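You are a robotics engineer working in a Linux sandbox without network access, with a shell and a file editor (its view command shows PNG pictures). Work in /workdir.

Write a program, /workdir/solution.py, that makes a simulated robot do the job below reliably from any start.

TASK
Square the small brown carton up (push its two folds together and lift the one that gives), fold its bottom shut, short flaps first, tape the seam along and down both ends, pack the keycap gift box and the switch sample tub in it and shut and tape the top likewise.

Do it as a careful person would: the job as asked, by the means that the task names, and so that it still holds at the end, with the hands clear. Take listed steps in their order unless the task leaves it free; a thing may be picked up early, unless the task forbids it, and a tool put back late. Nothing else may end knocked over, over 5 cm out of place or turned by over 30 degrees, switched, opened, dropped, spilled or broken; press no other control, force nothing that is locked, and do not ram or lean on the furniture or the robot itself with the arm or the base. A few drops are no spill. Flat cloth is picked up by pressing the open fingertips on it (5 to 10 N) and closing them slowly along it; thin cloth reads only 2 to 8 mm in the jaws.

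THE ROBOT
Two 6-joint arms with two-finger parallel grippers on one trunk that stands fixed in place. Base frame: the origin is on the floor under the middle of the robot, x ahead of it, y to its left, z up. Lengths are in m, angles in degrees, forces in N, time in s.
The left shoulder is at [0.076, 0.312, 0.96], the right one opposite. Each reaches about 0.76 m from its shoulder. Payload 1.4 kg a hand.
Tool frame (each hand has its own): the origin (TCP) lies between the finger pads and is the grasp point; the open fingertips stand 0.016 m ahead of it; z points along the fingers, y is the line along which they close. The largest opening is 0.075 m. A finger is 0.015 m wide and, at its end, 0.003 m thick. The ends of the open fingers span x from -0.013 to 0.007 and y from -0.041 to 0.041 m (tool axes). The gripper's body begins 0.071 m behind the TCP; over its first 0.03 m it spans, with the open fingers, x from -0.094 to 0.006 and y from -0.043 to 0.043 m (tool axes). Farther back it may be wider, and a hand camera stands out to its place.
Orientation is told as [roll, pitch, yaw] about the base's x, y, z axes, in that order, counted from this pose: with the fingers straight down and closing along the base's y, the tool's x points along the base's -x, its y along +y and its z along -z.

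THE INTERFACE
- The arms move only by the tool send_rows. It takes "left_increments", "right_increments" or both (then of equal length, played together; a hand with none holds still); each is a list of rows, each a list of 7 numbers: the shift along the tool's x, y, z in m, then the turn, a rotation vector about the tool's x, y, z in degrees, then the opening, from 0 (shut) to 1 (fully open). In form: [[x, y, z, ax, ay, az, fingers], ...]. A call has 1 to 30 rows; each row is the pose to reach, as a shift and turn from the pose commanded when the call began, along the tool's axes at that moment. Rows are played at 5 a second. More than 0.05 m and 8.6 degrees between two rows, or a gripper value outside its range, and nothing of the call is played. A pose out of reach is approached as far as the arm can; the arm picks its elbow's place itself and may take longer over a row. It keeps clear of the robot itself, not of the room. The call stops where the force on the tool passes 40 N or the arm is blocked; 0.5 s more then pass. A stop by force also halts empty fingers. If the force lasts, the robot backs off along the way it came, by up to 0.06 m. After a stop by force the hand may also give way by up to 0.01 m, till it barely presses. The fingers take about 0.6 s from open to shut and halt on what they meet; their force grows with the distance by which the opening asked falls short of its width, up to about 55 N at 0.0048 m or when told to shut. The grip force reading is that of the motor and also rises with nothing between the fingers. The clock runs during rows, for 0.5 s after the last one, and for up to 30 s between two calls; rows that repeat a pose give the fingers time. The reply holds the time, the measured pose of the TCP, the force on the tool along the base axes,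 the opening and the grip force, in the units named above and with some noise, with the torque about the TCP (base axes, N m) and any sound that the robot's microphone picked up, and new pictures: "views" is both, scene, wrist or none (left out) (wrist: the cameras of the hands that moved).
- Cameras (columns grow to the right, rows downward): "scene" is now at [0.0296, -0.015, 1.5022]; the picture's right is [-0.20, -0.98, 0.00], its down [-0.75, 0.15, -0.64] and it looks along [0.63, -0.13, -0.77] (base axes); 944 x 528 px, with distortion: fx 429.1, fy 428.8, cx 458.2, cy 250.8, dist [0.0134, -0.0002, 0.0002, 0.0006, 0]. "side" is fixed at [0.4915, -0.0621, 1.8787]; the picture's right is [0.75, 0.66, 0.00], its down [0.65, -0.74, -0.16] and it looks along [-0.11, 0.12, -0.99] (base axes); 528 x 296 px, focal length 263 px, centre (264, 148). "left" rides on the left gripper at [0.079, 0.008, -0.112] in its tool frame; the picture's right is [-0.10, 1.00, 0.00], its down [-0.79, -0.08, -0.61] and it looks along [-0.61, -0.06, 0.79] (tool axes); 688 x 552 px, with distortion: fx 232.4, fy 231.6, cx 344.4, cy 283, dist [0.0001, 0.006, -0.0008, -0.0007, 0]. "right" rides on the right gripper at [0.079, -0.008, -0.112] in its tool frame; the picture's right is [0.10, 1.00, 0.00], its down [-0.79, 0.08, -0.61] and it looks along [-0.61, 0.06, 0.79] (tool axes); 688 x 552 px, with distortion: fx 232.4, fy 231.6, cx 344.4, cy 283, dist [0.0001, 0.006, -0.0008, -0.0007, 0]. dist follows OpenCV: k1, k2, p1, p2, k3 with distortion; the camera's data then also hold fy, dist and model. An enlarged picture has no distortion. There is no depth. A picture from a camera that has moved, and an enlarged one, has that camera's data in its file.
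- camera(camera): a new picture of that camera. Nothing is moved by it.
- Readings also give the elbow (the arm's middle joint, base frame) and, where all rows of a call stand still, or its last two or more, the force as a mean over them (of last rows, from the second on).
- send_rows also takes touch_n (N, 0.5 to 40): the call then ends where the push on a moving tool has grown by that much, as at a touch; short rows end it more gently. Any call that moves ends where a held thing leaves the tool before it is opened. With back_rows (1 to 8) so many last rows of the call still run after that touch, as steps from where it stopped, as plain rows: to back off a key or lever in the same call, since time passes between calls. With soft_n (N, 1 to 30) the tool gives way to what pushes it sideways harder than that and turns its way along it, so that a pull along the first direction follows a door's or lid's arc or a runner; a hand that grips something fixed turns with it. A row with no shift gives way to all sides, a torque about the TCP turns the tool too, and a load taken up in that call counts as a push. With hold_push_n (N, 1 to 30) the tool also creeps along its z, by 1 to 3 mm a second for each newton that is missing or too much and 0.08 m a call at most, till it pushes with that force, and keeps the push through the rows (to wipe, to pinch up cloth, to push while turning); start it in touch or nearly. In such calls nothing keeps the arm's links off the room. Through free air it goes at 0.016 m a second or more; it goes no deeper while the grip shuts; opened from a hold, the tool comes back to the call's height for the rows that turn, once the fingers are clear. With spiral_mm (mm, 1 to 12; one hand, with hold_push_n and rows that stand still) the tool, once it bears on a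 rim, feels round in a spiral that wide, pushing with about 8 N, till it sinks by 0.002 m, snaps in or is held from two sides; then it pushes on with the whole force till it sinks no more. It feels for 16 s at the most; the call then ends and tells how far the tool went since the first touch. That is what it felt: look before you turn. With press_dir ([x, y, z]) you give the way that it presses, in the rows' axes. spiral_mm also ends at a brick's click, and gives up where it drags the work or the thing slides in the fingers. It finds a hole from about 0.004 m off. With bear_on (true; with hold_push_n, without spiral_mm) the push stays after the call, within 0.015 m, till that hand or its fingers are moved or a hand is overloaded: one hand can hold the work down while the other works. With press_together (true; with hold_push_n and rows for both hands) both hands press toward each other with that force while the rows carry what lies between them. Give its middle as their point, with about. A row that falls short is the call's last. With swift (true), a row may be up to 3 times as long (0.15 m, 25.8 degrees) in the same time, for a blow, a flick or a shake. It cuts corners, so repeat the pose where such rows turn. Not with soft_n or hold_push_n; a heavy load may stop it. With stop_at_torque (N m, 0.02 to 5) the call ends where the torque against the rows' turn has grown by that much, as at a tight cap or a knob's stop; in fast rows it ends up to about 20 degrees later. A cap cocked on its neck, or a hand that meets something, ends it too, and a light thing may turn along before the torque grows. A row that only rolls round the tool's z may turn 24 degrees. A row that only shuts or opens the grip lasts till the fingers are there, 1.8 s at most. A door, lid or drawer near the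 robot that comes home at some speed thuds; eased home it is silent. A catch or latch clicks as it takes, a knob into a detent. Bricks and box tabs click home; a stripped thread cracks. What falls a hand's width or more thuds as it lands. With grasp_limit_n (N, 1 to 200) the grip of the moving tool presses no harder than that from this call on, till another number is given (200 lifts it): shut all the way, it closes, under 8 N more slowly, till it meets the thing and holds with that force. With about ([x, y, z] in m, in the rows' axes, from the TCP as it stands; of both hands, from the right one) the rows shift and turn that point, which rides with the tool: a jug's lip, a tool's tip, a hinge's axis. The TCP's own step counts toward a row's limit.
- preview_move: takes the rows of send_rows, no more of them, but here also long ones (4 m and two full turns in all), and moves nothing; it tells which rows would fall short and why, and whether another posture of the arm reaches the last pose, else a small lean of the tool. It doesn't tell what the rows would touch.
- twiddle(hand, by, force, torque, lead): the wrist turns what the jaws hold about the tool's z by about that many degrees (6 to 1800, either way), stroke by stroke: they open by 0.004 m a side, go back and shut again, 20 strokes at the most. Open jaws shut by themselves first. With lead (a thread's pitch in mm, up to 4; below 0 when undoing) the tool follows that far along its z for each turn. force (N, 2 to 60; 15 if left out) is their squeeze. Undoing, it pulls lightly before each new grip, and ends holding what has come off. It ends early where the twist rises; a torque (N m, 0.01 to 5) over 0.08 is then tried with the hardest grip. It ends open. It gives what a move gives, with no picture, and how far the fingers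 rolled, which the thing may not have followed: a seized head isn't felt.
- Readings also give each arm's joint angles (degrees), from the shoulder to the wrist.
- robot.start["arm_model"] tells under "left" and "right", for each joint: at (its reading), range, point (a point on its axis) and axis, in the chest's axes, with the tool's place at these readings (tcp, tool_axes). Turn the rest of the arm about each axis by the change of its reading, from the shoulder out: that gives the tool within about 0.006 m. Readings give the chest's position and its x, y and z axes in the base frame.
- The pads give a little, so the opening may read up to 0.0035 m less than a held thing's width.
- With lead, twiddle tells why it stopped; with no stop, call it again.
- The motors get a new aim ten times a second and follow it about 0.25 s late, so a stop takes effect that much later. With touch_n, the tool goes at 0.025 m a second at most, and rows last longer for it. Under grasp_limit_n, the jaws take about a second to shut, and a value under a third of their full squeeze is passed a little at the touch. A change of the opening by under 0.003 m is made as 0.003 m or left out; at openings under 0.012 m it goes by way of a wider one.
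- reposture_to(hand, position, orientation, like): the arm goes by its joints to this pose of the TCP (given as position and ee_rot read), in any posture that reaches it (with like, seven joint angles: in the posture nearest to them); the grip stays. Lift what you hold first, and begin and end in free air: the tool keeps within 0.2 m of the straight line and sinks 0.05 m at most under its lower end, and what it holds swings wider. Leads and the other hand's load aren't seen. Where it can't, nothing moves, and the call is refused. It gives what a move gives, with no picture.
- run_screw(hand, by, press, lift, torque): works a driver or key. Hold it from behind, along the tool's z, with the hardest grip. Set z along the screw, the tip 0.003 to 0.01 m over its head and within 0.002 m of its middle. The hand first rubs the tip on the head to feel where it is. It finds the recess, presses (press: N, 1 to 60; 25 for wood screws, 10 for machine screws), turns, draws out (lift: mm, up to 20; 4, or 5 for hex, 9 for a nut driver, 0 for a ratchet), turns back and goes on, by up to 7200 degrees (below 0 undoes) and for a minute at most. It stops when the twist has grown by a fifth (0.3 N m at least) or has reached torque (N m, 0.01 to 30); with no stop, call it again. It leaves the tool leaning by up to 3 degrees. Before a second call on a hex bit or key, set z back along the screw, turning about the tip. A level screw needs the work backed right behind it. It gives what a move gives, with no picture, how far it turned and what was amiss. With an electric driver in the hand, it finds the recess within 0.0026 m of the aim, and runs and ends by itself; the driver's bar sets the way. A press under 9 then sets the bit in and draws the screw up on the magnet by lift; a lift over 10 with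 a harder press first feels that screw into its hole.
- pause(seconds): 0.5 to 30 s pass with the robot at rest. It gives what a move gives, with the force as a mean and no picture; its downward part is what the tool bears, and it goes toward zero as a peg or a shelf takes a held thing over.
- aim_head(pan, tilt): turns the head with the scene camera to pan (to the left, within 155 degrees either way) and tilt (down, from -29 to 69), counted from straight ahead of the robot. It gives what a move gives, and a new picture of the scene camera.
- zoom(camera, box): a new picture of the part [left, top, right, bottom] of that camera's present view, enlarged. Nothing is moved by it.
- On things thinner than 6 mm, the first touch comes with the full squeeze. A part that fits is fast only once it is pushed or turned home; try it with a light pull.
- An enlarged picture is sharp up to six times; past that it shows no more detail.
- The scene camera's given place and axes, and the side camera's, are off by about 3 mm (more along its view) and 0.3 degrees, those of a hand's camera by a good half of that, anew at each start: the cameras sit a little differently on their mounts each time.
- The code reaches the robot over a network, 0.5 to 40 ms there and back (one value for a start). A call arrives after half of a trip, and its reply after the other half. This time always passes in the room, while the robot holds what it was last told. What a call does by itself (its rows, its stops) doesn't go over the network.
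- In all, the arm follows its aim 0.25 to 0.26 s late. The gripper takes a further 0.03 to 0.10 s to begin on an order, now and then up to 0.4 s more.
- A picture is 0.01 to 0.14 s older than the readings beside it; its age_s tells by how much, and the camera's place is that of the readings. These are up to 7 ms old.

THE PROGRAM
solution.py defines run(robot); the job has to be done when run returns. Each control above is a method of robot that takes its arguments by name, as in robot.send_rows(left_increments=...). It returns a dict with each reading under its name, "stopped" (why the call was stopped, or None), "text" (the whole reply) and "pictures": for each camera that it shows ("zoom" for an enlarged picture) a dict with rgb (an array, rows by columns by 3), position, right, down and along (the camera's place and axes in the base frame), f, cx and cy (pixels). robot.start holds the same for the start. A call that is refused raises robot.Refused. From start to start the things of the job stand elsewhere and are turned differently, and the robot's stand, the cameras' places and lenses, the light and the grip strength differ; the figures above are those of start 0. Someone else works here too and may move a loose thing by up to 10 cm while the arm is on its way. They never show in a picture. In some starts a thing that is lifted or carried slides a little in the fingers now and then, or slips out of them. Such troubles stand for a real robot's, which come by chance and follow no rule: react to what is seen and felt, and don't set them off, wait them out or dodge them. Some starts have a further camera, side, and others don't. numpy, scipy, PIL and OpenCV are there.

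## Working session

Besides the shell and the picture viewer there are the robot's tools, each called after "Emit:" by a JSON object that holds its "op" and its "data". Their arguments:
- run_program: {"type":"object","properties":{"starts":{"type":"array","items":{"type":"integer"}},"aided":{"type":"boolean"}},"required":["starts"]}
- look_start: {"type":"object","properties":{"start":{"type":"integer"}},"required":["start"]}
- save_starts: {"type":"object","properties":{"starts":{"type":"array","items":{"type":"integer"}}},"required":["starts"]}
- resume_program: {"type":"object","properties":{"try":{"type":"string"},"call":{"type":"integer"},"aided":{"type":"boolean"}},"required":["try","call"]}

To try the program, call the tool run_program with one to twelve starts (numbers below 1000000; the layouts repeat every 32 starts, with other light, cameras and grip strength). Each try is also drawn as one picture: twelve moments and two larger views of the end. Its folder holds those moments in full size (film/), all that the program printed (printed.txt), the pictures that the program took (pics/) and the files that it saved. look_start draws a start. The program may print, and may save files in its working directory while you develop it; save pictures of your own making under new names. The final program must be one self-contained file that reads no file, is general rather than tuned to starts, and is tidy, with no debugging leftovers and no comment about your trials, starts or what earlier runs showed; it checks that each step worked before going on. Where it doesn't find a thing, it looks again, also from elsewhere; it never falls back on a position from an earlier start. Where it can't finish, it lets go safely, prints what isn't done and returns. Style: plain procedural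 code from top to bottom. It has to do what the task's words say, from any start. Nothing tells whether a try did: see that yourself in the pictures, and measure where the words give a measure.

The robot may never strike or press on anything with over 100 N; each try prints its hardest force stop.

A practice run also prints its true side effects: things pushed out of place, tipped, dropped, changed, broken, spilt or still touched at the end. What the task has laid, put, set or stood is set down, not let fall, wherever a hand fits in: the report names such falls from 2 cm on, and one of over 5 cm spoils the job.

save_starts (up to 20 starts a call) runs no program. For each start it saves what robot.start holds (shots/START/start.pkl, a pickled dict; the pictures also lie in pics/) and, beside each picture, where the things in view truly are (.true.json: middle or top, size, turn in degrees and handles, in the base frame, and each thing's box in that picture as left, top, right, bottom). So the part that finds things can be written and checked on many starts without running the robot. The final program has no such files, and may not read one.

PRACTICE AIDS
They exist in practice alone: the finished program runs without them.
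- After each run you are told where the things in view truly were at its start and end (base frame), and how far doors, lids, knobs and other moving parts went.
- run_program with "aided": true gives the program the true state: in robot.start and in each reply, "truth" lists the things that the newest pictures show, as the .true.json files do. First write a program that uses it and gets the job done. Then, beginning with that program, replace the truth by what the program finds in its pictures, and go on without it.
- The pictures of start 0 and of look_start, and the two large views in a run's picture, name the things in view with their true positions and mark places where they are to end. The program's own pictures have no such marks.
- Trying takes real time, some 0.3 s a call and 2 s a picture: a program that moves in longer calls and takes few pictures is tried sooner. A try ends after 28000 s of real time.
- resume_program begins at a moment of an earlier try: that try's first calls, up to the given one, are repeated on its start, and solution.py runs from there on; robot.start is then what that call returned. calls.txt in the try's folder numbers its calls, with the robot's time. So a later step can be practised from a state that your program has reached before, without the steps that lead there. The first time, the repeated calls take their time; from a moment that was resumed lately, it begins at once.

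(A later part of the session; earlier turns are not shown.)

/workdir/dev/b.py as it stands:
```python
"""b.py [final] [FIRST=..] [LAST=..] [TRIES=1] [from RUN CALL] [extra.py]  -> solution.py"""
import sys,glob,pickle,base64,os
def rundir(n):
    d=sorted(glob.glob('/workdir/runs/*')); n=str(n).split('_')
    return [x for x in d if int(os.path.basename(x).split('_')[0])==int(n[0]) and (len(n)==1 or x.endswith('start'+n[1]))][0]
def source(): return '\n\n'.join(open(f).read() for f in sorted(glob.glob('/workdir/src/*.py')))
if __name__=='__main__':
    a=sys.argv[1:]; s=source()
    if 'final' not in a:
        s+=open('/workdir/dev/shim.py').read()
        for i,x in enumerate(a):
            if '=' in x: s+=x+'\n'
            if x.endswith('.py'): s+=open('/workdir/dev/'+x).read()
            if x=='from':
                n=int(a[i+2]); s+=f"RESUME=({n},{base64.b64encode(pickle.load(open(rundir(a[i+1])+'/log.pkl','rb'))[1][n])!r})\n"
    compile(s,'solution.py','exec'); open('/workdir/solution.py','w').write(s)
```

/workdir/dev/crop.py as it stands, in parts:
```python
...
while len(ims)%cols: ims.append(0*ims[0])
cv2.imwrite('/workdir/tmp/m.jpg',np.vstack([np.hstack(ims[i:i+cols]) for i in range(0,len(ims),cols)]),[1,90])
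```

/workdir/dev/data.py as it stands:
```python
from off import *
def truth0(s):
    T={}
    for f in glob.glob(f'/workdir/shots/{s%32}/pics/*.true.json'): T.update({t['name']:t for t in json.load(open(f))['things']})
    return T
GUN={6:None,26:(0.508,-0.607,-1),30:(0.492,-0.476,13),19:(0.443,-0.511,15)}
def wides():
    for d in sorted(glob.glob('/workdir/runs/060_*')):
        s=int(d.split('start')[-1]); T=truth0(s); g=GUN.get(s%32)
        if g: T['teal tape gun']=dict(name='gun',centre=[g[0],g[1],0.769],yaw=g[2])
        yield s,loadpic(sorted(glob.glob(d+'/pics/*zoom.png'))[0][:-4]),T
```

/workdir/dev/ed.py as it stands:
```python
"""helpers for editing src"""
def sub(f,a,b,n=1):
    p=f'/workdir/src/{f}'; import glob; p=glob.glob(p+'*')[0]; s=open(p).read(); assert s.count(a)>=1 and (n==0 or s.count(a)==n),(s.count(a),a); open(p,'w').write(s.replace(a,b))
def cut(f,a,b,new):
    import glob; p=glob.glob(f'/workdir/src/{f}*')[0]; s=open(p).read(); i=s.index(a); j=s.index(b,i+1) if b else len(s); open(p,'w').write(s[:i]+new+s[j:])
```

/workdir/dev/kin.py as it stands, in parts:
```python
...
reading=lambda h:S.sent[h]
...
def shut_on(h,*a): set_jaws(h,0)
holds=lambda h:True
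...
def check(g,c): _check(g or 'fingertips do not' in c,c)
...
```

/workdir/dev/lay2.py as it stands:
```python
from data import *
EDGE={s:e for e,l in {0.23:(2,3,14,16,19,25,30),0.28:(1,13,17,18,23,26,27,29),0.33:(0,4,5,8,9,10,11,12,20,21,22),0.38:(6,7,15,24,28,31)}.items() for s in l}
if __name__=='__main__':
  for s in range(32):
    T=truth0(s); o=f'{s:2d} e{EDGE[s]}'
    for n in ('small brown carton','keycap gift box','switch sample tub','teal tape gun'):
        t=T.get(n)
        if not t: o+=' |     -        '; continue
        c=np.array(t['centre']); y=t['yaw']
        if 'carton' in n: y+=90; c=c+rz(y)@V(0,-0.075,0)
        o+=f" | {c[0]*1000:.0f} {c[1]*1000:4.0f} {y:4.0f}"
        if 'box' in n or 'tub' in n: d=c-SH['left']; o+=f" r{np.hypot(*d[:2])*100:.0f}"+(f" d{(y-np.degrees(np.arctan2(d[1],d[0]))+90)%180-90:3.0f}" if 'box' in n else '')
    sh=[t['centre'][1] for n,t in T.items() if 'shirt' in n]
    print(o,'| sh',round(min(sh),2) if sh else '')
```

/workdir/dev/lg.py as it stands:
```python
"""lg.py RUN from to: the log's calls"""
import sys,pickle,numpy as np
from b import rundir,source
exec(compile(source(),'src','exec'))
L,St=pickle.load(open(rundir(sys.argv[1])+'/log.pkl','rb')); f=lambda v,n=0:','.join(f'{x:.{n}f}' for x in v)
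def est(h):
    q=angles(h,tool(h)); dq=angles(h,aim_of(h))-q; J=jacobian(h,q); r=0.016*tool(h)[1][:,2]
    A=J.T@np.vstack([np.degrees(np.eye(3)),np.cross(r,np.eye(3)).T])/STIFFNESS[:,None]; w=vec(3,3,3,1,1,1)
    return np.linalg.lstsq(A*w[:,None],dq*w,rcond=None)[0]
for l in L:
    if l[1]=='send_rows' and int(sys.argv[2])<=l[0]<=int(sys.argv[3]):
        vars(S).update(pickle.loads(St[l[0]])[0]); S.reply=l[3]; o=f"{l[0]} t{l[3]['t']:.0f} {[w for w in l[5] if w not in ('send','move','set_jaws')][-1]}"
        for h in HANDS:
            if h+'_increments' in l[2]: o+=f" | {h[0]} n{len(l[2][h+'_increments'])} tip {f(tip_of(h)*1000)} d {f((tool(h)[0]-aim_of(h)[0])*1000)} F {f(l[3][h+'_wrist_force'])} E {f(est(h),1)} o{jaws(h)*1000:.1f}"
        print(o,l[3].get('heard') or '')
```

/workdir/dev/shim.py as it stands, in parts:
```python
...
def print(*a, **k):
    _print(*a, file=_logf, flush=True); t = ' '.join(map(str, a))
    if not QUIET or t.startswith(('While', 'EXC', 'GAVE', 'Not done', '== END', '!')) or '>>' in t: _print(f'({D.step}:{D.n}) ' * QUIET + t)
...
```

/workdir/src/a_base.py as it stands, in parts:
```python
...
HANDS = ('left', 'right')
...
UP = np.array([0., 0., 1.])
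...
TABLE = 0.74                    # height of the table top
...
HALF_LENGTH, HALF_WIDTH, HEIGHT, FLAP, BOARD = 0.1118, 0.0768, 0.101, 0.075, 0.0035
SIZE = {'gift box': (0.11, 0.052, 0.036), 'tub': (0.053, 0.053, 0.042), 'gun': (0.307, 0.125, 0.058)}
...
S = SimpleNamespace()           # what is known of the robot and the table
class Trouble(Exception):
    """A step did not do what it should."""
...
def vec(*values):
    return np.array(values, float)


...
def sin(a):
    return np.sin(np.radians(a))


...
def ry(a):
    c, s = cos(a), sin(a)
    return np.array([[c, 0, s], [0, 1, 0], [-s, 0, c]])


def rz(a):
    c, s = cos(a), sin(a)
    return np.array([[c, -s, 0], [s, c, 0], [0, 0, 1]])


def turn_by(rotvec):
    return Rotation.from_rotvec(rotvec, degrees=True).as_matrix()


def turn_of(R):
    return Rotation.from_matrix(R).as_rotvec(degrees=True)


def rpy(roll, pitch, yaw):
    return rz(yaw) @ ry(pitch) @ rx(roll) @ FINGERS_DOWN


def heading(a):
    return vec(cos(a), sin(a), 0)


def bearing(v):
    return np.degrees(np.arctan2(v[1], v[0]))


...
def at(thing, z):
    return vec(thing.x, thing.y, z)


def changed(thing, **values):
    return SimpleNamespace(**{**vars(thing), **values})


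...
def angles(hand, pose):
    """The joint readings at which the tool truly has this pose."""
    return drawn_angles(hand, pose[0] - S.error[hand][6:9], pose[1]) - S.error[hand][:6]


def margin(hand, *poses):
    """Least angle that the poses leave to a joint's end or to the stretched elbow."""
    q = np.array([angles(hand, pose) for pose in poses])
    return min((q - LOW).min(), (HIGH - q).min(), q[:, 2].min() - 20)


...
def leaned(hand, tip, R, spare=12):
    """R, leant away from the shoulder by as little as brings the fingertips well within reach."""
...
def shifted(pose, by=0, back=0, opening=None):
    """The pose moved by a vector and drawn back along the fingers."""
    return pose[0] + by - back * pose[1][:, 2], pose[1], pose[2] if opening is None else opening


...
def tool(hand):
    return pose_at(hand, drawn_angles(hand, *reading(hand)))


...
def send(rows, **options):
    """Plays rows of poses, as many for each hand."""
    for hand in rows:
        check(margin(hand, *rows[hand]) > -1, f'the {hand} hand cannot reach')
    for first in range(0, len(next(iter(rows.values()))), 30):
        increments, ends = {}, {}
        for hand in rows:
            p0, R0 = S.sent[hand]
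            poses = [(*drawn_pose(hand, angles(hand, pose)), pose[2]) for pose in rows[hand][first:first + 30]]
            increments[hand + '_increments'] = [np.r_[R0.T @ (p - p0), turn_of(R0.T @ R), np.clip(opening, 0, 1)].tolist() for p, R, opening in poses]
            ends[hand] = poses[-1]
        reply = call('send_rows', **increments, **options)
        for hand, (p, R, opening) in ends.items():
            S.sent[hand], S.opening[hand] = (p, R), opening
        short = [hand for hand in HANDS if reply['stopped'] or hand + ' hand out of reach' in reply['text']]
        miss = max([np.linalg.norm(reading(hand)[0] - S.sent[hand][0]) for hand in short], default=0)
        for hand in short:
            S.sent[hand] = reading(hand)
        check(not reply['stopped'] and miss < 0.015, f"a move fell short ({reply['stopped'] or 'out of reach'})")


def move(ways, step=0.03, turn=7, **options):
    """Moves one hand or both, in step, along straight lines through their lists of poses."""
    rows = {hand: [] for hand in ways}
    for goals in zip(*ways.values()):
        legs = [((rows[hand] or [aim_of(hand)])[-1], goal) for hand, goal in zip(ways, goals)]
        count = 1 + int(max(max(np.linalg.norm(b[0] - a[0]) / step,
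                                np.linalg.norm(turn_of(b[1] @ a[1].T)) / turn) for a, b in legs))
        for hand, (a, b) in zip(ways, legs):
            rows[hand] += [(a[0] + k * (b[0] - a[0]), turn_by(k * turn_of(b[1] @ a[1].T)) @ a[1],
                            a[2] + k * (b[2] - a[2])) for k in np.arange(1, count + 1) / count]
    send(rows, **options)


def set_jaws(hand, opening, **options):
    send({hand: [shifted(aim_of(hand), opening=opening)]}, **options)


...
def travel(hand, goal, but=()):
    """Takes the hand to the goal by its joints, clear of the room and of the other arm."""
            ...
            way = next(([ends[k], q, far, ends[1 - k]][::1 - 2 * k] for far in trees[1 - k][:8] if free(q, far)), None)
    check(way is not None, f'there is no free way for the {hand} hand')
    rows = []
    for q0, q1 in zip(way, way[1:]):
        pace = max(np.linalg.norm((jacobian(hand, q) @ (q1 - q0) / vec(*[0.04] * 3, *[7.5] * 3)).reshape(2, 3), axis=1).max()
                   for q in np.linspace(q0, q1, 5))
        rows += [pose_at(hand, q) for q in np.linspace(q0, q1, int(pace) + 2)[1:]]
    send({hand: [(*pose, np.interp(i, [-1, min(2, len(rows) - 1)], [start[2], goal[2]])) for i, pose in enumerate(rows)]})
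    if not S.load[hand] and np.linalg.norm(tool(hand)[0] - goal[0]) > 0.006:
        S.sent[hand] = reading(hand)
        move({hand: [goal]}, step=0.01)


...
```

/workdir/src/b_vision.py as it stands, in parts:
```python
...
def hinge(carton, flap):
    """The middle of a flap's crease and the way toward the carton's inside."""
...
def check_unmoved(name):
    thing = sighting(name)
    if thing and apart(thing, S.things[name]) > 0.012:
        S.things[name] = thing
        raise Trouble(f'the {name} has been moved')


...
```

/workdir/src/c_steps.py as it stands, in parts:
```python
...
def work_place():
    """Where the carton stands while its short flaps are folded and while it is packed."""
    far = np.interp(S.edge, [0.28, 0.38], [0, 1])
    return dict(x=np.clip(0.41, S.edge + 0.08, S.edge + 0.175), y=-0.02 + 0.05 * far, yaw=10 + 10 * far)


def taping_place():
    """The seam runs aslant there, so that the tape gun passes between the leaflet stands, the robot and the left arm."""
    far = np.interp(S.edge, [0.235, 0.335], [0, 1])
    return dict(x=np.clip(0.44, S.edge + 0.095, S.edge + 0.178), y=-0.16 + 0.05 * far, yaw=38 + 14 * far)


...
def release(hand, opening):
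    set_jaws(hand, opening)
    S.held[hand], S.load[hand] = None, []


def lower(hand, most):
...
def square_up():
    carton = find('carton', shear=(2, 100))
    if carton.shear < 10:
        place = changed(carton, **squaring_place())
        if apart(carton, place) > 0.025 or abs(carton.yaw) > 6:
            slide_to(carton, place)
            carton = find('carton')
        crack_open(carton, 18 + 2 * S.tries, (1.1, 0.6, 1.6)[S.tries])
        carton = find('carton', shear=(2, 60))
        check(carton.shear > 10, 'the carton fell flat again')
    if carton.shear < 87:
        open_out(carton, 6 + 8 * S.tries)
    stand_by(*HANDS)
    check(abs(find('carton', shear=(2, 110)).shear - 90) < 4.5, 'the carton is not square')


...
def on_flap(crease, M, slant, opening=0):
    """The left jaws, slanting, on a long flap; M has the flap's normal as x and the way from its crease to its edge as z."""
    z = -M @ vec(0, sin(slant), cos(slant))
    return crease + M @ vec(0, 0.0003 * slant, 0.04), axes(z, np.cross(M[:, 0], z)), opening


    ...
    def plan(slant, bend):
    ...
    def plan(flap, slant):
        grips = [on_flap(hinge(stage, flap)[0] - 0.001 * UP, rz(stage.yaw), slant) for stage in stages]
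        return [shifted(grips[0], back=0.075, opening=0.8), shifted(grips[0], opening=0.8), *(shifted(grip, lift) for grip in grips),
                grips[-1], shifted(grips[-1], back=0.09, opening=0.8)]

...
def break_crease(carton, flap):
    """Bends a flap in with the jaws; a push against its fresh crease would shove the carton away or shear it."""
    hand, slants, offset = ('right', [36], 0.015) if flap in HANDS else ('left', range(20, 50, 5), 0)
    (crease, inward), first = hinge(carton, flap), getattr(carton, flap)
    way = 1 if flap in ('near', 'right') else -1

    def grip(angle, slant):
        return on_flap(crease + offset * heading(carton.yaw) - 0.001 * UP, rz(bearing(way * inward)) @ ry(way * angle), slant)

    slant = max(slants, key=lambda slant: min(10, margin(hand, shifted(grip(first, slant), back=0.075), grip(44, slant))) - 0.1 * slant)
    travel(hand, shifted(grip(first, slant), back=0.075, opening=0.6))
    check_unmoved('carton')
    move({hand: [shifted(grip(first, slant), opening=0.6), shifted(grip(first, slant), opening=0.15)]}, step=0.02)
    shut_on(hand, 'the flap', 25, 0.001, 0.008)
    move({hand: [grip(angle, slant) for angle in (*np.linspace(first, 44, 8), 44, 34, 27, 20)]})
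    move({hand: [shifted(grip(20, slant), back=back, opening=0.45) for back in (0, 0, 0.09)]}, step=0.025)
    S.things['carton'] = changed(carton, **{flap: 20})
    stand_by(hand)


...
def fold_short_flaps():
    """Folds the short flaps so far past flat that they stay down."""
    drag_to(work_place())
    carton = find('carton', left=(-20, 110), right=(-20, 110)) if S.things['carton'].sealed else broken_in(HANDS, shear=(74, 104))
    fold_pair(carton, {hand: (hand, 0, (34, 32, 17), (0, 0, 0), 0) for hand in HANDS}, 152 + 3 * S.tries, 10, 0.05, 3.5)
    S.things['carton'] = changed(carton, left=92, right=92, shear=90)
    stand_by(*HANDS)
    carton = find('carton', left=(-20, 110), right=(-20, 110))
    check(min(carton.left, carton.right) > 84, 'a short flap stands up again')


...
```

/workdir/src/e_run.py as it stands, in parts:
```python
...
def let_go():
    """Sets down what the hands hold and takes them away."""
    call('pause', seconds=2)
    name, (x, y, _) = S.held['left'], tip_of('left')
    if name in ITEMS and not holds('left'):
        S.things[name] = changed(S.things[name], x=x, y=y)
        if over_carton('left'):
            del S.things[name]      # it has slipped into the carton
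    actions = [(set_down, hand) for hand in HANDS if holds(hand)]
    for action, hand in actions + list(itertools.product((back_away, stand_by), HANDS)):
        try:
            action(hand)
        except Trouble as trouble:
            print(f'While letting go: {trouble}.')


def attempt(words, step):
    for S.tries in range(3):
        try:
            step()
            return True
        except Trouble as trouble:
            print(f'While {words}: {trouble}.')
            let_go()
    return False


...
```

```bash
cd /workdir/dev; python3 - <<'E'
import pickle,numpy as np
from b import rundir
L,St=pickle.load(open(rundir('87_17')+'/log.pkl','rb'))
for e in L:
    if e[1]=='send_rows' and e[0] in (121,): print(e[3]['text'][:600])
E
python3 lg.py 87_17 122 130 | cut -c1-90;  python3 lg.py 87_17 266 279 | cut -c1-90; python3 lg.py 81_3 198 207 | cut -c1-90
```

```text
t: 235.5
left_position: [0.4987, 0.0165, 0.9609]
left_ee_rot: [-18.9, -41.9, -66.4]
left_wrist_force: [3.0, -1.0, 0.8]
left_mean force: [2.88, -0.86, 0.57]
left_torque: [0.05, -0.01, -0.02]
left_opening: 0.0381
left_grasp_force: 0.0
left_joint angles: [23.1, 52.5, 0.0, 38.3, 70.5, 48.0, -43.3]
left_elbow: [0.2709, 0.2101, 1.121]
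left hand out of reach, approached as far as the arm can: row 1 (row 1: the arm can't take that pose from this posture; short by 0.0 m and 3.0 degrees)
right_position: [0.2994, -0.4158, 1.0219]
right_ee_rot: [0.6, -14.3, -14.8]
right_wrist_force: [-0.5, 0.0, -0.4]
righ
123 t239 set_down | l n1 tip 501,2,942 d 0,-0,-0 F 2,-1,0 E -0.1,0.1,0.0 o38.1 
124 t240 release | l n1 tip 500,2,942 d -1,-0,-0 F 4,-1,1 E -0.1,0.2,0.2 o62.0 
125 t241 back_away | l n3 tip 497,23,966 d -7,0,-3 F 9,-3,1 E -1.1,2.4,2.5 o62.0 
126 t242 back_away | l n3 tip 498,43,992 d -8,0,-4 F 8,-1,2 E -1.6,3.3,3.4 o62.0 
127 t243 back_away | l n3 tip 501,65,1019 d -7,1,-4 F -3,-1,-3 E -1.3,2.1,2.5 o62.0 
128 t246 travel | l n14 tip 295,419,1001 d 0,0,0 F 3,3,2 E 0.0,0.0,0.0 o62.0 
129 t247 travel | l n1 tip 303,421,1005 d 0,0,0 F -3,-1,-3 E -0.0,-0.1,-0.3 o62.0 
267 t545 set_down | r n8 tip 426,-578,832 d -8,2,-7 F -1,1,-2 E -1.1,-0.2,2.7 o44.9 
268 t546 travel | r n1 tip 426,-575,838 d -8,2,-6 F -0,0,-0 E -0.6,-0.2,2.1 o0.0 
269 t548 lay_gun_down | r n5 tip 436,-573,786 d 1,3,10 F -5,-1,14 E 2.4,0.6,-7.5 o0.0 
270 t549 lay_gun_down | r n6 tip 435,-571,782 d 8,8,27 F -9,-3,28 E 6.0,1.1,-18.1 o0.0 
271 t550 release | r n1 tip 446,-584,784 d 19,-4,29 F -4,-3,22 E 3.0,1.8,-16.2 o45.1 
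272 t551 leave_gun | r n3 tip 398,-588,815 d -6,3,-5 F 0,-0,-2 E -1.4,-0.8,2.5 o45.5 
273 t553 back_away | l n3 tip 438,-21,985 d 2,-0,-3 F -5,1,-2 E 0.3,1.8,1.7 o0.0 
274 t554 back_away | l n3 tip 444,5,1006 d 2,-1,-1 F -6,1,-1 E 0.3,0.6,0.8 o0.0 
275 t555 back_away | r n3 tip 388,-594,847 d -7,2,-6 F 0,-0,-1 E -1.1,-0.7,2.6 o45.5 
276 t556 back_away | r n3 tip 380,-599,880 d -6,2,-7 F 0,-0,-2 E -1.8,-0.9,3.6 o45.5 
277 t559 travel | l n14 tip 307,420,1004 d 3,-1,-1 F 2,3,2 E -0.5,0.2,1.9 o0.0 
278 t564 travel | r n19 tip 297,-420,1000 d 0,0,0 F 2,-1,0 E 0.0,0.0,0.0 o45.5 
279 t564 travel | r n1 tip 303,-420,1005 d 0,1,0 F -2,-0,-2 E -0.1,-0.1,-0.5 o45.5 
198 t439 release | r n1 tip 399,-498,754 d 21,-2,0 F 1,1,-0 E -11.8,-4.7,15.8 o44.8 
199 t440 leave_gun | r n3 tip 381,-507,821 d 23,0,1 F 0,-1,-3 E -16.2,-6.2,17.2 o44.8 
200 t441 back_away | l n3 tip 333,-78,921 d -7,14,-18 F 1,-1,3 E -0.8,-0.5,10.6 o37.5 
201 t442 back_away | l n3 tip 322,-56,947 d -10,23,-22 F 2,-3,0 E -0.6,-3.4,12.1 o37.3 
202 t443 back_away | r n3 tip 370,-513,854 d 22,-1,0 F -0,0,-1 E -15.1,-5.4,15.7 o44.8 
203 t444 back_away | r n3 tip 358,-517,887 d 19,-0,1 F -0,0,-3 E -12.7,-4.4,12.5 o44.8 
204 t448 travel | l n17 tip 295,433,1065 d -8,10,61 F 0,-0,-3 E 7.0,16.3,-114.1 o37.3 
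205 t450 travel | l n7 tip 303,421,1006 d -1,1,2 F -0,-1,-1 E 0.4,0.1,-3.6 o37.3 
206 t454 travel | r n19 tip 315,-422,1004 d 11,-1,-1 F -1,0,-2 E -2.7,-0.2,3.2 o44.8 
207 t455 travel | r n2 tip 303,-420,1005 d 0,0,1 F -3,2,-2 E -0.1,-0.2,-1.1 o44.8 
```

```bash
cd /workdir/dev; cat > e_.py <<'E'
from ed import *
cut('a',"        short = [hand for hand in HANDS if reply['stopped']","def move(",'''        if reply['stopped']:
            S.sent = {hand: reading(hand) for hand in HANDS}
            raise Trouble(f"a move was stopped ({reply['stopped']})")
        for hand in rows:
            if hand + ' hand out of reach' in reply['text']:
                (p, R), goal = reading(hand), S.sent[hand][0]
                near = np.linalg.norm(p - goal) < 0.015
                S.sent[hand] = goal if near else p, R
                check(near, f'the {hand} hand fell short')


''')
sub('a',"np.linalg.norm(tool(hand)[0] - goal[0]) > 0.006:","np.linalg.norm(tool(hand)[0] - goal[0]) > 0.009:")
sub('c',"""    set_jaws(hand, opening)
    S.held[hand], S.load[hand] = None, []
""","""    S.held[hand], S.load[hand] = None, []
    set_jaws(hand, opening)
""")
sub('c',"(1.1, 0.6, 1.6)[S.tries]","(1.1, 1.6, 0.7, 1.3)[S.tries]")
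sub('e',"for S.tries in range(3):","for S.tries in range(4):")
sub('c',"152 + 3 * S.tries","min(158, 152 + 3 * S.tries)")
E
python3 e_.py; python3 kin.py 15 6 7 2>&1 | tail -5; cat > xt.py <<'E'
def BODY():
    S.tape='begun'; let_go()
E
python3 b.py QUIET=1 from 87_16 462 xends.py xt.py
```

```text
    7 FAIL 'types.SimpleNamespace' object has no attribute 'tape' ['shut_and_tape'] gif 0.440,0.265 tub 0.562,0.265
6 0.38 t233 
    7 FAIL 'types.SimpleNamespace' object has no attribute 'tape' ['shut_and_tape'] gif 0.445,0.265 tub 0.562,0.265
7 0.38 t233 
    7 FAIL 'types.SimpleNamespace' object has no attribute 'tape' ['shut_and_tape'] gif 0.440,0.265 tub 0.562,0.265
```

Emit:
{"op": "resume_program", "data": {"try": "087_start16", "call": 462, "aided": true}}

```text
start 16: the program ran to its end; ended at 1157 s after 87 calls; force stops 0; side effects: none; picture: runs/088_start16/film.png
truly, at the start (base frame, m): small brown carton middle [0.381, -0.238, 0.742], turned -84.0 degrees; keycap gift box middle [0.4, -0.067, 0.758], turned 170.0 degrees; small brown carton inside top [0.337, -0.242, 0.818], turned -84.0 degrees; switch sample tub middle [0.543, -0.009, 0.761], turned -24.0 degrees; folded green t-shirt middle [0.386, 0.414, 0.77], turned -89.0 degrees; folded green t-shirt middle [0.383, 0.405, 0.75], turned -91.0 degrees; small brown carton back bottom flap middle [0.307, -0.396, 0.751], turned to 0.0 degrees (shut 90.0, open 0.0); small brown carton back wall middle [0.396, -0.387, 0.751], turned to 178.0 degrees (shut 90.0, open 0.0); small brown carton back top flap middle [0.484, -0.378, 0.751], turned to 0.0 degrees (shut 90.0, open 0.0); small brown carton front bottom flap middle [0.293, -0.246, 0.742], turned to 0.0 degrees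 (shut 90.0, open 0.0); small brown carton left bottom flap middle [0.293, -0.211, 0.748], turned to 0.0 degrees (shut 90.0, open 0.0); small brown carton left wall middle [0.378, -0.203, 0.748], turned to 2.0 degrees (shut 90.0, open 0.0); teal tape gun middle [0.462, -0.605, 0.769], turned -3.0 degrees; small brown carton front top flap middle [0.47, -0.229, 0.742], turned to 0.0 degrees (shut 90.0, open 0.0); small brown carton left top flap middle [0.462, -0.195, 0.748], turned to 0.0 degrees (shut 90.0, open 0.0); mould leaflet middle [0.671, 0.26, 0.873], turned 90.0 degrees
truly, at the end (base frame, m): small brown carton middle [0.477, -0.114, 0.792], turned -52.0 degrees; keycap gift box middle [0.453, -0.138, 0.765], turned 129.0 degrees; small brown carton inside top [0.417, -0.162, 0.748], turned -52.0 degrees; switch sample tub middle [0.402, -0.184, 0.765], turned -75.0 degrees; folded green t-shirt middle [0.386, 0.414, 0.77], turned -89.0 degrees; folded green t-shirt middle [0.383, 0.405, 0.75], turned -91.0 degrees; small brown carton back top flap middle [0.391, -0.191, 0.843], turned to 90.3 degrees (shut 90.0, open 0.0); small brown carton back wall middle [0.361, -0.214, 0.792], turned to 92.5 degrees (shut 90.0, open 0.0); small brown carton right top flap middle [0.464, -0.223, 0.837], turned to 92.8 degrees (shut 90.0, open 0.0); small brown carton right wall middle [0.488, -0.252, 0.792], turned to 87.5 degrees (shut 90.0, open 0.0); teal tape gun middle [0.456, -0.6, 0.769], turned -2.0 degrees; small brown carton front top flap middle [0.447, -0.138, 0.843], turned to 90.4 degrees (shut 90.0, open 0.0); small brown carton left top flap middle [0.375, -0.105, 0.838], turned to 92.2 degrees (shut 90.0, open 0.0); small brown carton back bottom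 flap middle [0.391, -0.191, 0.742], turned to 90.0 degrees (shut 90.0, open 0.0); small brown carton left wall middle [0.35, -0.076, 0.792], turned to 87.5 degrees (shut 90.0, open 0.0); small brown carton front bottom flap middle [0.447, -0.138, 0.742], turned to 90.0 degrees (shut 90.0, open 0.0)
truly, parts that move: small brown carton back bottom flap turns from 90 (shut) to 0 (open) degrees: 0 at the start, -9.9 to 90.4 on the way, 90 at the end; small brown carton back wall turns from 90 (shut) to 0 (open) degrees: 178 at the start, 45 to 178 on the way, 92.5 at the end; small brown carton back top flap turns from 90 (shut) to 0 (open) degrees: 0 at the start, -4.3 to 90.4 on the way, 90.3 at the end; small brown carton front bottom flap turns from 90 (shut) to 0 (open) degrees: 0 at the start, -1.7 to 90.4 on the way, 90 at the end; small brown carton left bottom flap turns from 90 (shut) to 0 (open) degrees: 0 at the start, -0.7 to 153.9 on the way, 89.7 at the end; small brown carton left wall turns from 90 (shut) to 0 (open) degrees: 2 at the start, 2 to 135 on the way, 87.5 at the end; small brown carton front top flap turns from 90 (shut) to 0 (open) degrees: 0 at the start, -7.3 to 90.4 on the way, 90.4 at the end; small brown carton left top flap turns from 90 (shut) to 0 (open) degrees: 0 at the start, -0.9 to 152.9 on the way, 92.2 at the end
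(0:464) [464] >> ['the left forearm leant on something, up to 12 N']
(16:549) == END [549] t1157
```

```bash
cd /workdir/dev; cat > e_.py <<'E'
from ed import *
cut('e',"    actions = [(set_down, hand)","        try:\n            action(hand)","""    laden = [hand for hand in HANDS if holds(hand)]
    actions = list(itertools.product((back_away, stand_by), (hand for hand in HANDS if hand not in laden)))
    for action, hand in actions + list(itertools.product((set_down, back_away, stand_by), laden)):
""")
E
python3 e_.py; grep -n "gun_home" kin.py | head -3; sed -i 's/S.gun_home *= *None/S.gun_home=None; S.tape=None/' kin.py; cat > endsm.py <<'E'
"""endsm.py GLOB: montage of ends_*.jpg -> tmp/m.jpg"""
import sys,glob,cv2,numpy as np
fs=sorted(sum((glob.glob(f'/workdir/runs/{g}/ends_*.jpg') for g in sys.argv[1:]),[])); im=[]
for f in fs:
    a=cv2.resize(cv2.imread(f),None,fx=1/3,fy=1/3,interpolation=cv2.INTER_AREA); cv2.putText(a,f.split('/')[-2][9:]+f[-7:-4],(155,14),0,0.5,(255,0,0),1); im.append(a)
im+=[0*im[0]]*(-len(im)%3); cv2.imwrite('/workdir/tmp/m.jpg',np.vstack([np.hstack(im[i:i+3]) for i in range(0,len(im),3)]))
E
python3 endsm.py '087*' '088*'
```

```text
52:    S.things,S.edge,S.gun_home,S.heard,S.tries=layout(s),EDGE[s]+0.005,None,'',0; S.error={h:np.zeros(14) for h in HANDS}; S.opening=dict.fromkeys(HANDS,1); S.held,S.load=dict.fromkeys(HANDS),{h:[] for h in HANDS}
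```

View /workdir/tmp/m.jpg

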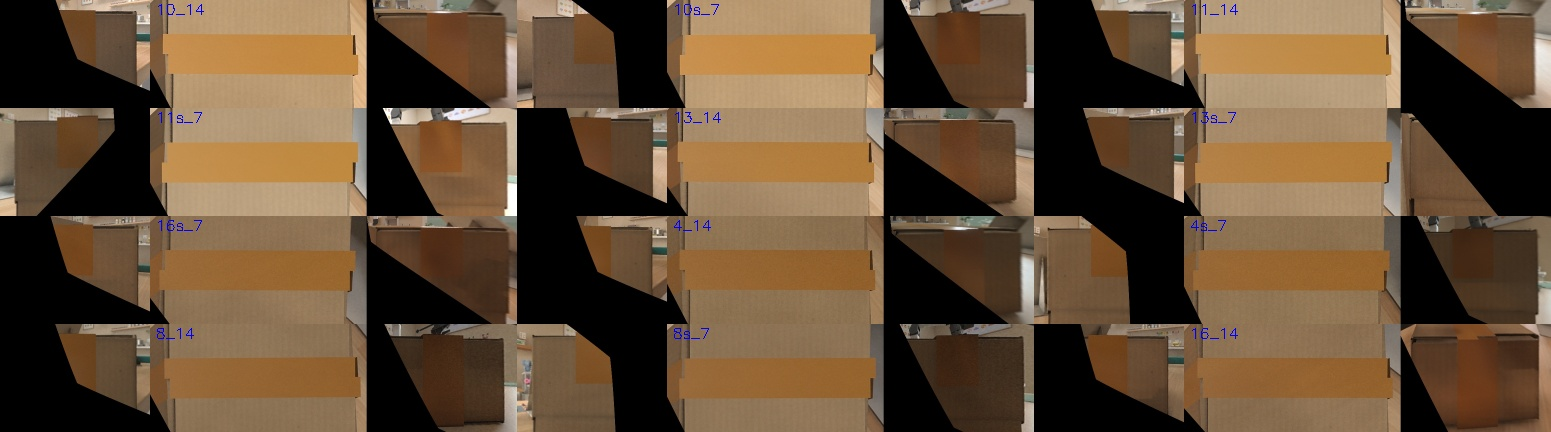

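```bash
cd /workdir/dev; sed -i "52s/S.error={h/S.tape=None; S.error={h/" kin.py; python3 kin.py 15 24 31 28 2>&1 | tail -8 | cut -c1-250; python3 b.py QUIET=1 xends.py
```

```text
15 0.38 t753 7:arms@fold_pair=-3 14:reachl@break_crease=-2 14:arms@fold_pair=-3
24 0.38 t750 7:arms@fold_pair=-3 14:reachl@break_crease=-2 14:arms@fold_pair=-3
31 0.38 t758 7:arms@fold_pair=-3 14:reachl@break_crease=-2 14:arms@fold_pair=-3
28 0.38 t746 7:arms@fold_pair=-3 14:reachl@break_crease=-2 14:arms@fold_pair=-3
```

```bash
cd /workdir/dev; cat > m1.py <<'E'
from b import source
exec(compile(source(),'src','exec'))
S.error={h:np.zeros(14) for h in HANDS}; S.load={h:[] for h in HANDS}
for S.edge in (0.235,0.335,0.392):
  for sealed in (False,True):
    carton=SimpleNamespace(**taping_place(),lying=False,sealed=sealed,shear=90,far=0,near=0,left=0,right=0); S.things={'carton':carton}
    for flap in ('near','far'):
        crease,inward=hinge(carton,flap); way=1 if flap=='near' else -1; hand='left'
        def grip(angle,slant): return on_flap(crease-0.001*UP, rz(bearing(way*inward))@ry(way*angle),slant)
        print(S.edge,sealed,flap,*[f"{s}:{margin(hand,shifted(grip(0,s),back=.075)):.0f}/{margin(hand,grip(0,s)):.0f}/{margin(hand,grip(44,s)):.0f}/{margin(hand,shifted(grip(20,s),back=.09)):.0f}" for s in (20,25,30,35,40,45,50,55)])
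E
python3 m1.py
```

```text
0.235 False near 20:-69/-58/-32/-57 25:-41/-36/-7/-27 30:-13/-14/26/11 35:24/19/42/35 40:42/36/51/48 45:54/48/54/59 50:65/58/57/70 55:76/66/60/70
0.235 False far 20:-67/-56/-34/-57 25:-40/-34/-9/-28 30:-12/-12/24/9 35:25/20/40/35 40:42/37/50/48 45:54/49/53/59 50:65/59/56/70 55:76/67/59/70
0.235 True near 20:-33/-31/-12/-21 25:-5/-9/22/19 30:31/23/39/40 35:47/39/49/53 40:59/50/51/64 45:70/60/54/74 50:75/68/57/68 55:66/75/60/59
0.235 True far 20:-32/-30/-15/-22 25:-4/-8/20/18 30:32/24/38/40 35:48/40/48/52 40:59/51/50/64 45:70/60/53/73 50:74/69/56/68 55:66/76/59/59
0.335 False near 20:-63/-51/17/-33 25:-37/-30/35/-4 30:-10/-8/48/29 35:26/23/55/42 40:40/38/59/53 45:52/50/62/63 50:62/59/66/72 55:68/67/69/66
0.335 False far 20:-40/-27/-36/-48 25:-13/-5/-12/-20 30:22/26/23/17 35:35/41/40/32 40:47/52/43/45 45:57/62/45/56 50:68/70/47/64 55:68/77/49/65
0.335 True near 20:-28/-24/33/13 25:6/0/47/35 30:33/28/53/47 35:46/42/55/58 40:57/52/59/69 45:68/61/62/71 50:70/69/65/62 55:67/71/56/55
0.335 True far 20:-1/9/-17/-12 25:29/31/18/23 30:41/44/37/38 35:53/55/42/50 40:63/64/43/61 45:73/72/45/64 50:64/75/47/64 55:56/69/49/56
0.392 False near 20:-86/-76/-31/-63 25:-59/-54/-7/-34 30:-32/-32/26/-4 35:-4/-10/41/32 40:31/21/52/48 45:48/37/59/60 50:60/49/63/70 55:71/58/67/73
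0.392 False far 20:-71/-61/-58/-73 25:-43/-38/-34/-43 30:-15/-16/-9/-14 35:23/16/25/26 40:42/35/41/43 45:54/47/48/56 50:65/57/51/67 55:76/66/53/69
0.392 True near 20:-52/-50/-12/-28 25:-24/-28/22/11 30:13/-6/39/37 35:36/25/50/52 40:51/40/56/64 45:63/51/59/75 50:73/60/63/71 55:73/67/62/63
0.392 True far 20:-36/-34/-40/-38 25:-7/-12/-15/-8 30:29/21/20/30 35:47/37/38/47 40:59/49/46/60 45:70/59/48/67 50:75/67/51/68 55:66/75/53/63
```

```bash
cd /workdir/dev; cat > e_.py <<'E'
from ed import *
cut('c',"    def grip(angle, slant):\n        return on_flap(crease + offset","    S.things['carton'] = changed(carton, **{flap: 20})",'''    def plan(slant):
        grips = [on_flap(crease + offset * heading(carton.yaw) - 0.001 * UP, rz(bearing(way * inward)) @ ry(way * angle), slant)
                 for angle in (*np.linspace(first, 44, 8), 44, 34, 27, 20)]
        return [shifted(grips[0], back=0.075, opening=0.6), shifted(grips[0], opening=0.6), shifted(grips[0], opening=0.15),
                *grips, *(shifted(grips[-1], back=back, opening=0.45) for back in (0, 0, 0.09))]

    poses = plan(max(slants, key=lambda slant: min(10, margin(hand, *plan(slant))) - 0.1 * slant))
    travel(hand, poses[0])
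    check_unmoved('carton')
    move({hand: poses[1:3]}, step=0.02)
    shut_on(hand, 'the flap', 25, 0.001, 0.008)
    move({hand: poses[3:-3]})
    move({hand: poses[-3:]}, step=0.025)
''')
sub('c',"('right', [36], 0.015)","('right', (36, 40), 0.015)")
E
python3 e_.py; sed -n 1,75p kin.py | cut -c1-260
```

```text
"""kin.py START...: kinematic run of src with stubbed vision; prints the least margin / clearances for each step"""
import os,sys,time,traceback
from b import source
from data import truth0
from lay2 import EDGE
exec(compile(source(),'src','exec'))
NS=SimpleNamespace; R={}
CARTON={9:(.505,-.2,0),11:(.505,-.1,0),21:(.48,-.2,0)}
def layout(s):
    T=truth0(s); o={}; t=T.get('small brown carton')
    x,y,yaw=CARTON[s] if not t else (*(np.array(t['centre'])+rz(t['yaw']+90)@vec(0,-0.075,0))[:2],t['yaw']+90)
    o['carton']=NS(x=x,y=y,yaw=yaw,shear=2,lying=True,sealed=False,far=0,left=0,near=0,right=0)
    for n,l in (('gift box','keycap gift box'),('tub','switch sample tub'),('gun','teal tape gun')):
        t=T.get(l); o[n]=NS(x=t['centre'][0],y=t['centre'][1],yaw=t['yaw']) if t else NS(x=EDGE[s]+0.26,y=y-0.34,yaw=10)
    return o
def call(control,**k):
    if control=='send_rows':
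        n=0
        for h in HANDS:
            rows=k.get(h+'_increments')
            if rows is None: continue
            a,A=np.zeros(3),np.eye(3); n=len(rows)
            for w in rows:
                b,B=np.array(w[:3]),turn_by(w[3:6]); assert np.linalg.norm(b-a)<0.05 and np.linalg.norm(turn_of(B@A.T))<8.6,'long row'; a,A=b,B
        R['t']+=0.2*n+0.5
    R['t']+=k.get('seconds',0); S.heard+='rip snap'
    return {'stopped':None,'text':''}
_send=send
def send(rows,**k):
    for i in range(0,len(next(iter(rows.values())))):
        B={h:balls(h,rows[h][i] if h in rows else aim_of(h)) for h in HANDS}; who=[f.name for f in traceback.extract_stack() if f.filename=='src' and f.name not in('move','set_jaws')][-1]
        def note(key,v):
            if v<R['low'].get((key,who),9e9): R['low'][key,who]=v
        note('arms',gap_between(*B.values())*1000-20)
        for h in rows:
            note('reach'+h[0],margin(h,rows[h][i])-3); gs=[(gap_to_block(B[h],*b),j) for j,b in enumerate(blocks(S.things)) if j]; g,j=min(gs); note('room'+h[0]+str(j)+('' if g>0.008 else f"b{np.argmin([gap_to_block(B[h][i:i+1],*blocks(S.things)[j]) for i in r
            if who not in('pick_up','pack','release'):
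                for n in S.things:
                    if n!='carton' and n!=S.held[h] and not(who=='set_aside' and np.hypot(*(at(S.things[n],0)-rows[h][i][0])[:2])<0.01) and not(n=='gun' and 'gun' in who): note(n[:3]+h[0],gap_to_block(B[h],*block_of(n))*1000-8)
    _send(rows,**k)
reading=lambda h:S.sent[h]
jaws=lambda h:0.05
def shut_on(h,*a): set_jaws(h,0)
holds=lambda h:True
def sighting(name,hand=None,turn=0,**spans): return changed(S.things[name],in_view=1,**({'shear':30} if turn==4 else {}))
def recognise(*g): S.things['carton']=g[-1]; return g[-1]
def seam_is_taped(c): return True
_check=check
def check(g,c): _check(g or 'fingertips do not' in c,c)
def lower(hand,most): move({hand:[shifted(aim_of(hand),-0.03*UP)]})
for s in map(int,sys.argv[1:]) if sys.argv[1:] else range(32):
    S.things,S.edge,S.gun_home,S.heard,S.tries=layout(s),EDGE[s]+0.005,None,'',0; S.tape=None; S.error={h:np.zeros(14) for h in HANDS}; S.opening=dict.fromkeys(HANDS,1); S.held,S.load=dict.fromkeys(HANDS),{h:[] for h in HANDS}
    S.sent={h:(vec(0.17,0.58*SIDE[h],1.03),rpy(0,-10,65*SIDE[h])) for h in HANDS}; R['t']=0; o=[]; t0=time.time()
    for i,(w,f) in enumerate(STEPS):
        if i==0: continue
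        R['low']={}
        if i>int(os.environ.get('LAST',99)): break
        try: f()
        except Exception as e: o.append(f'\n    {i} FAIL {e} '+str([f'{x.name}' for x in traceback.extract_tb(e.__traceback__) if x.filename=='src'])); break
        finally: o+=[f'{i}:{k[0]}@{k[1]}={v:.0f}' for k,v in R['low'].items() if v<0 and k[1]!='travel']
    print(s,EDGE[s],f"t{R['t']:.0f}",*o,*([f'{n[:3]} {S.things[n].x:.3f},{S.things[n].y:.3f}' for n in ITEMS if n in S.things]),flush=True)
```

```bash
cd /workdir/dev; nproc; python3 - <<'E'
s=open('kin.py').read()
s=s.replace("    S.sent={h:(vec(0.17","""    if NOISE:
        G=np.random.default_rng(NOISE*100+s); off=G.normal(size=2)*0.005; S.edge=EDGE[s]+off[0]+G.uniform(0.002,0.008)
        for n,t in S.things.items(): S.things[n]=changed(t,x=t.x+off[0],y=t.y+off[1])
        S.error={h:np.r_[G.normal(size=6)*[.5,.7,.7,2.5,2.5,3.5],G.normal(size=3)*0.007,np.zeros(5)] for h in HANDS}
    S.sent={h:(vec(0.17""")
s=s.replace("def recognise(*g)","""NOISE=int(os.environ.get('NOISE',0)); _sight=sighting
def sighting(name,hand=None,turn=0,**spans):
    t=_sight(name,hand,turn,**spans)
    if NOISE and name=='carton' and not hasattr(t,'seen%d'%R['i']) and 'check_unmoved' not in [f.name for f in traceback.extract_stack()] and R['i'] not in(2,):
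        t=changed(t,x=t.x+G.normal()*0.005,y=t.y+G.normal()*0.005,yaw=t.yaw+G.normal()*2,**{'seen%d'%R['i']:1})
    return t
def recognise(*g)""")
s=s.replace("        R['low']={}\n","        R['low']={}; R['i']=i\n").replace("if v<0 and k[1]!='travel'","if v<(-6 if k[0]=='arms' else 0) and k[1]!='travel'")
open('kin.py','w').write(s)
E
export OMP_NUM_THREADS=1 OPENBLAS_NUM_THREADS=1; seq 0 31 | NOISE=1 xargs -P $(nproc) -n 1 python3 kin.py 2>&1 | grep -v "^[0-9]* 0.[0-9]* t[0-9]*$" | cut -c1-200
```

```text
2
3 0.23 t675 11:rooml4b25/37@pick_up=-2 11:rooml1b11/37@pick_up=-0 11:rooml4b33/45@pick_up=-2 
    14 FAIL the roller does not get over the end ['shut_and_tape', 'tape_seam', 'check']
6 0.38 t745 11:reachl@pack=-1
7 0.38 t743 11:reachl@pack=-1
14 0.23 t746 14:roomr5b1/47@roll_to=-6
15 0.38 t753 11:reachl@pack=-0
19 0.23 t719 1:rooml4b33/45@put_down=-1 1:rooml4b25/37@put_down=-1 11:rooml4b25/37@pick_up=-1 11:rooml4b33/45@pick_up=-1
22 0.33 t734 1:rooml1b19/37@pick_up=-1 1:rooml1b24/45@pick_up=-0
23 0.28 t802 1:tubl@put_down=-3 1:gifl@put_down=-6 2:tubl@open_out=-14
25 0.23 t360 1:rooml4b33/45@put_down=-4 1:rooml4b25/37@put_down=-4 3:rooml1b30/45@stand_up=-10 
    7 FAIL the roller does not get over the end ['shut_and_tape', 'tape_seam', 'check'] gif 0.342,0.265 tub 0.463,0.265
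30 0.23 t744 1:gifl@put_down=-16
31 0.38 t755 11:reachl@pack=-0
```

```bash
cd /workdir/dev; sed -i "s/who=='set_aside' and/who in('set_aside','put_down') and/" kin.py; NOISE=1 LAST=2 python3 kin.py 23 30; cat > m1.py <<'E'
from b import source
exec(compile(source(),'src','exec'))
S.error={h:np.zeros(14) for h in HANDS}
for S.edge in (0.235,0.335,0.392):
  carton=SimpleNamespace(**work_place())
  for name,across,lean in (('gift box',0.035,12),('tub',-0.028,-3)):
    place = at(carton, TABLE + 2 * BOARD + SIZE[name][2] - 0.012 + 0.026 * abs(sin(lean))) + across * heading(carton.yaw)
    for turn in (90,-90):
        R = turn_by(-lean * heading(carton.yaw + 90)) @ rpy(0, 0, carton.yaw + turn)
        P=[(place - back * R[:, 2], leaned('left', place + (0.016 - back) * R[:, 2], R, 10), 0) for back in (0.19, 0.12, 0.06, 0.01, 0)]
        print(S.edge,name,turn,[f"{margin('left',p):.0f}/{np.linalg.norm(turn_of(p[1]@R.T)):.0f}" for p in P],angles('left',P[0]).round(),angles('left',P[-1]).round())
E
python3 m1.py
```

```text
23 0.28 t133 1:tubl@put_down=-3 1:gifl@put_down=-6 2:tubl@open_out=-14 gif 0.338,0.265 tub 0.460,0.265
30 0.23 t119 1:gifl@put_down=-16 gif 0.340,0.265 tub 0.462,0.265
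0.235 gift box 90 ['-24/0', '-23/0', '-22/0', '-20/0', '-20/0'] [ 43.  31.  71.  71. 100. 142.] [ 39.  47.  87.  38.  99. 138.]
0.235 gift box -90 ['5/3', '14/0', '25/0', '32/0', '33/0'] [ 49.  51.  36.  83. 101. -31.] [ 45.  64.  54.  55. 100. -35.]
0.235 tub 90 ['-22/3', '-22/0', '-23/0', '-23/0', '-23/0'] [ 40.  36.  60.  83.  87. 140.] [ 41.  46.  87.  49.  88. 141.]
0.235 tub -90 ['4/11', '5/3', '12/0', '22/0', '24/0'] [ 46.  49.  37.  84.  88. -34.] [ 47.  63.  54.  64.  87. -33.]
0.335 gift box 90 ['-27/0', '-26/0', '-24/0', '-23/0', '-23/0'] [ 40.  27.  76.  70. 100. 145.] [ 36.  44.  93.  36.  99. 141.]
0.335 gift box -90 ['5/2', '17/0', '28/0', '35/0', '36/0'] [ 46.  48.  41.  83. 101. -29.] [ 42.  60.  62.  52. 100. -33.]
0.335 tub 90 ['-25/1', '-25/0', '-25/0', '-26/0', '-26/0'] [ 37.  33.  64.  83.  88. 143.] [ 38.  43.  92.  46.  88. 144.]
0.335 tub -90 ['4/10', '5/1', '17/0', '26/0', '28/0'] [ 43.  46.  42.  84.  88. -31.] [ 44.  60.  61.  60.  87. -30.]
0.392 gift box 90 ['-25/0', '-24/0', '-22/0', '-21/0', '-21/0'] [ 34.  36.  63.  75. 100. 143.] [ 30.  51.  80.  41.  99. 139.]
0.392 gift box -90 ['4/6', '8/1', '17/0', '20/0', '20/0'] [ 40.  55.  28.  84. 101. -31.] [ 36.  71.  40.  62. 100. -35.]
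0.392 tub 90 ['-23/4', '-23/0', '-23/0', '-24/0', '-24/0'] [ 31.  39.  55.  83.  87. 141.] [ 32.  50.  80.  52.  88. 142.]
0.392 tub -90 ['3/14', '4/6', '6/1', '15/0', '17/0'] [ 37.  53.  29.  85.  88. -33.] [ 38.  71.  39.  71.  87. -32.]
```

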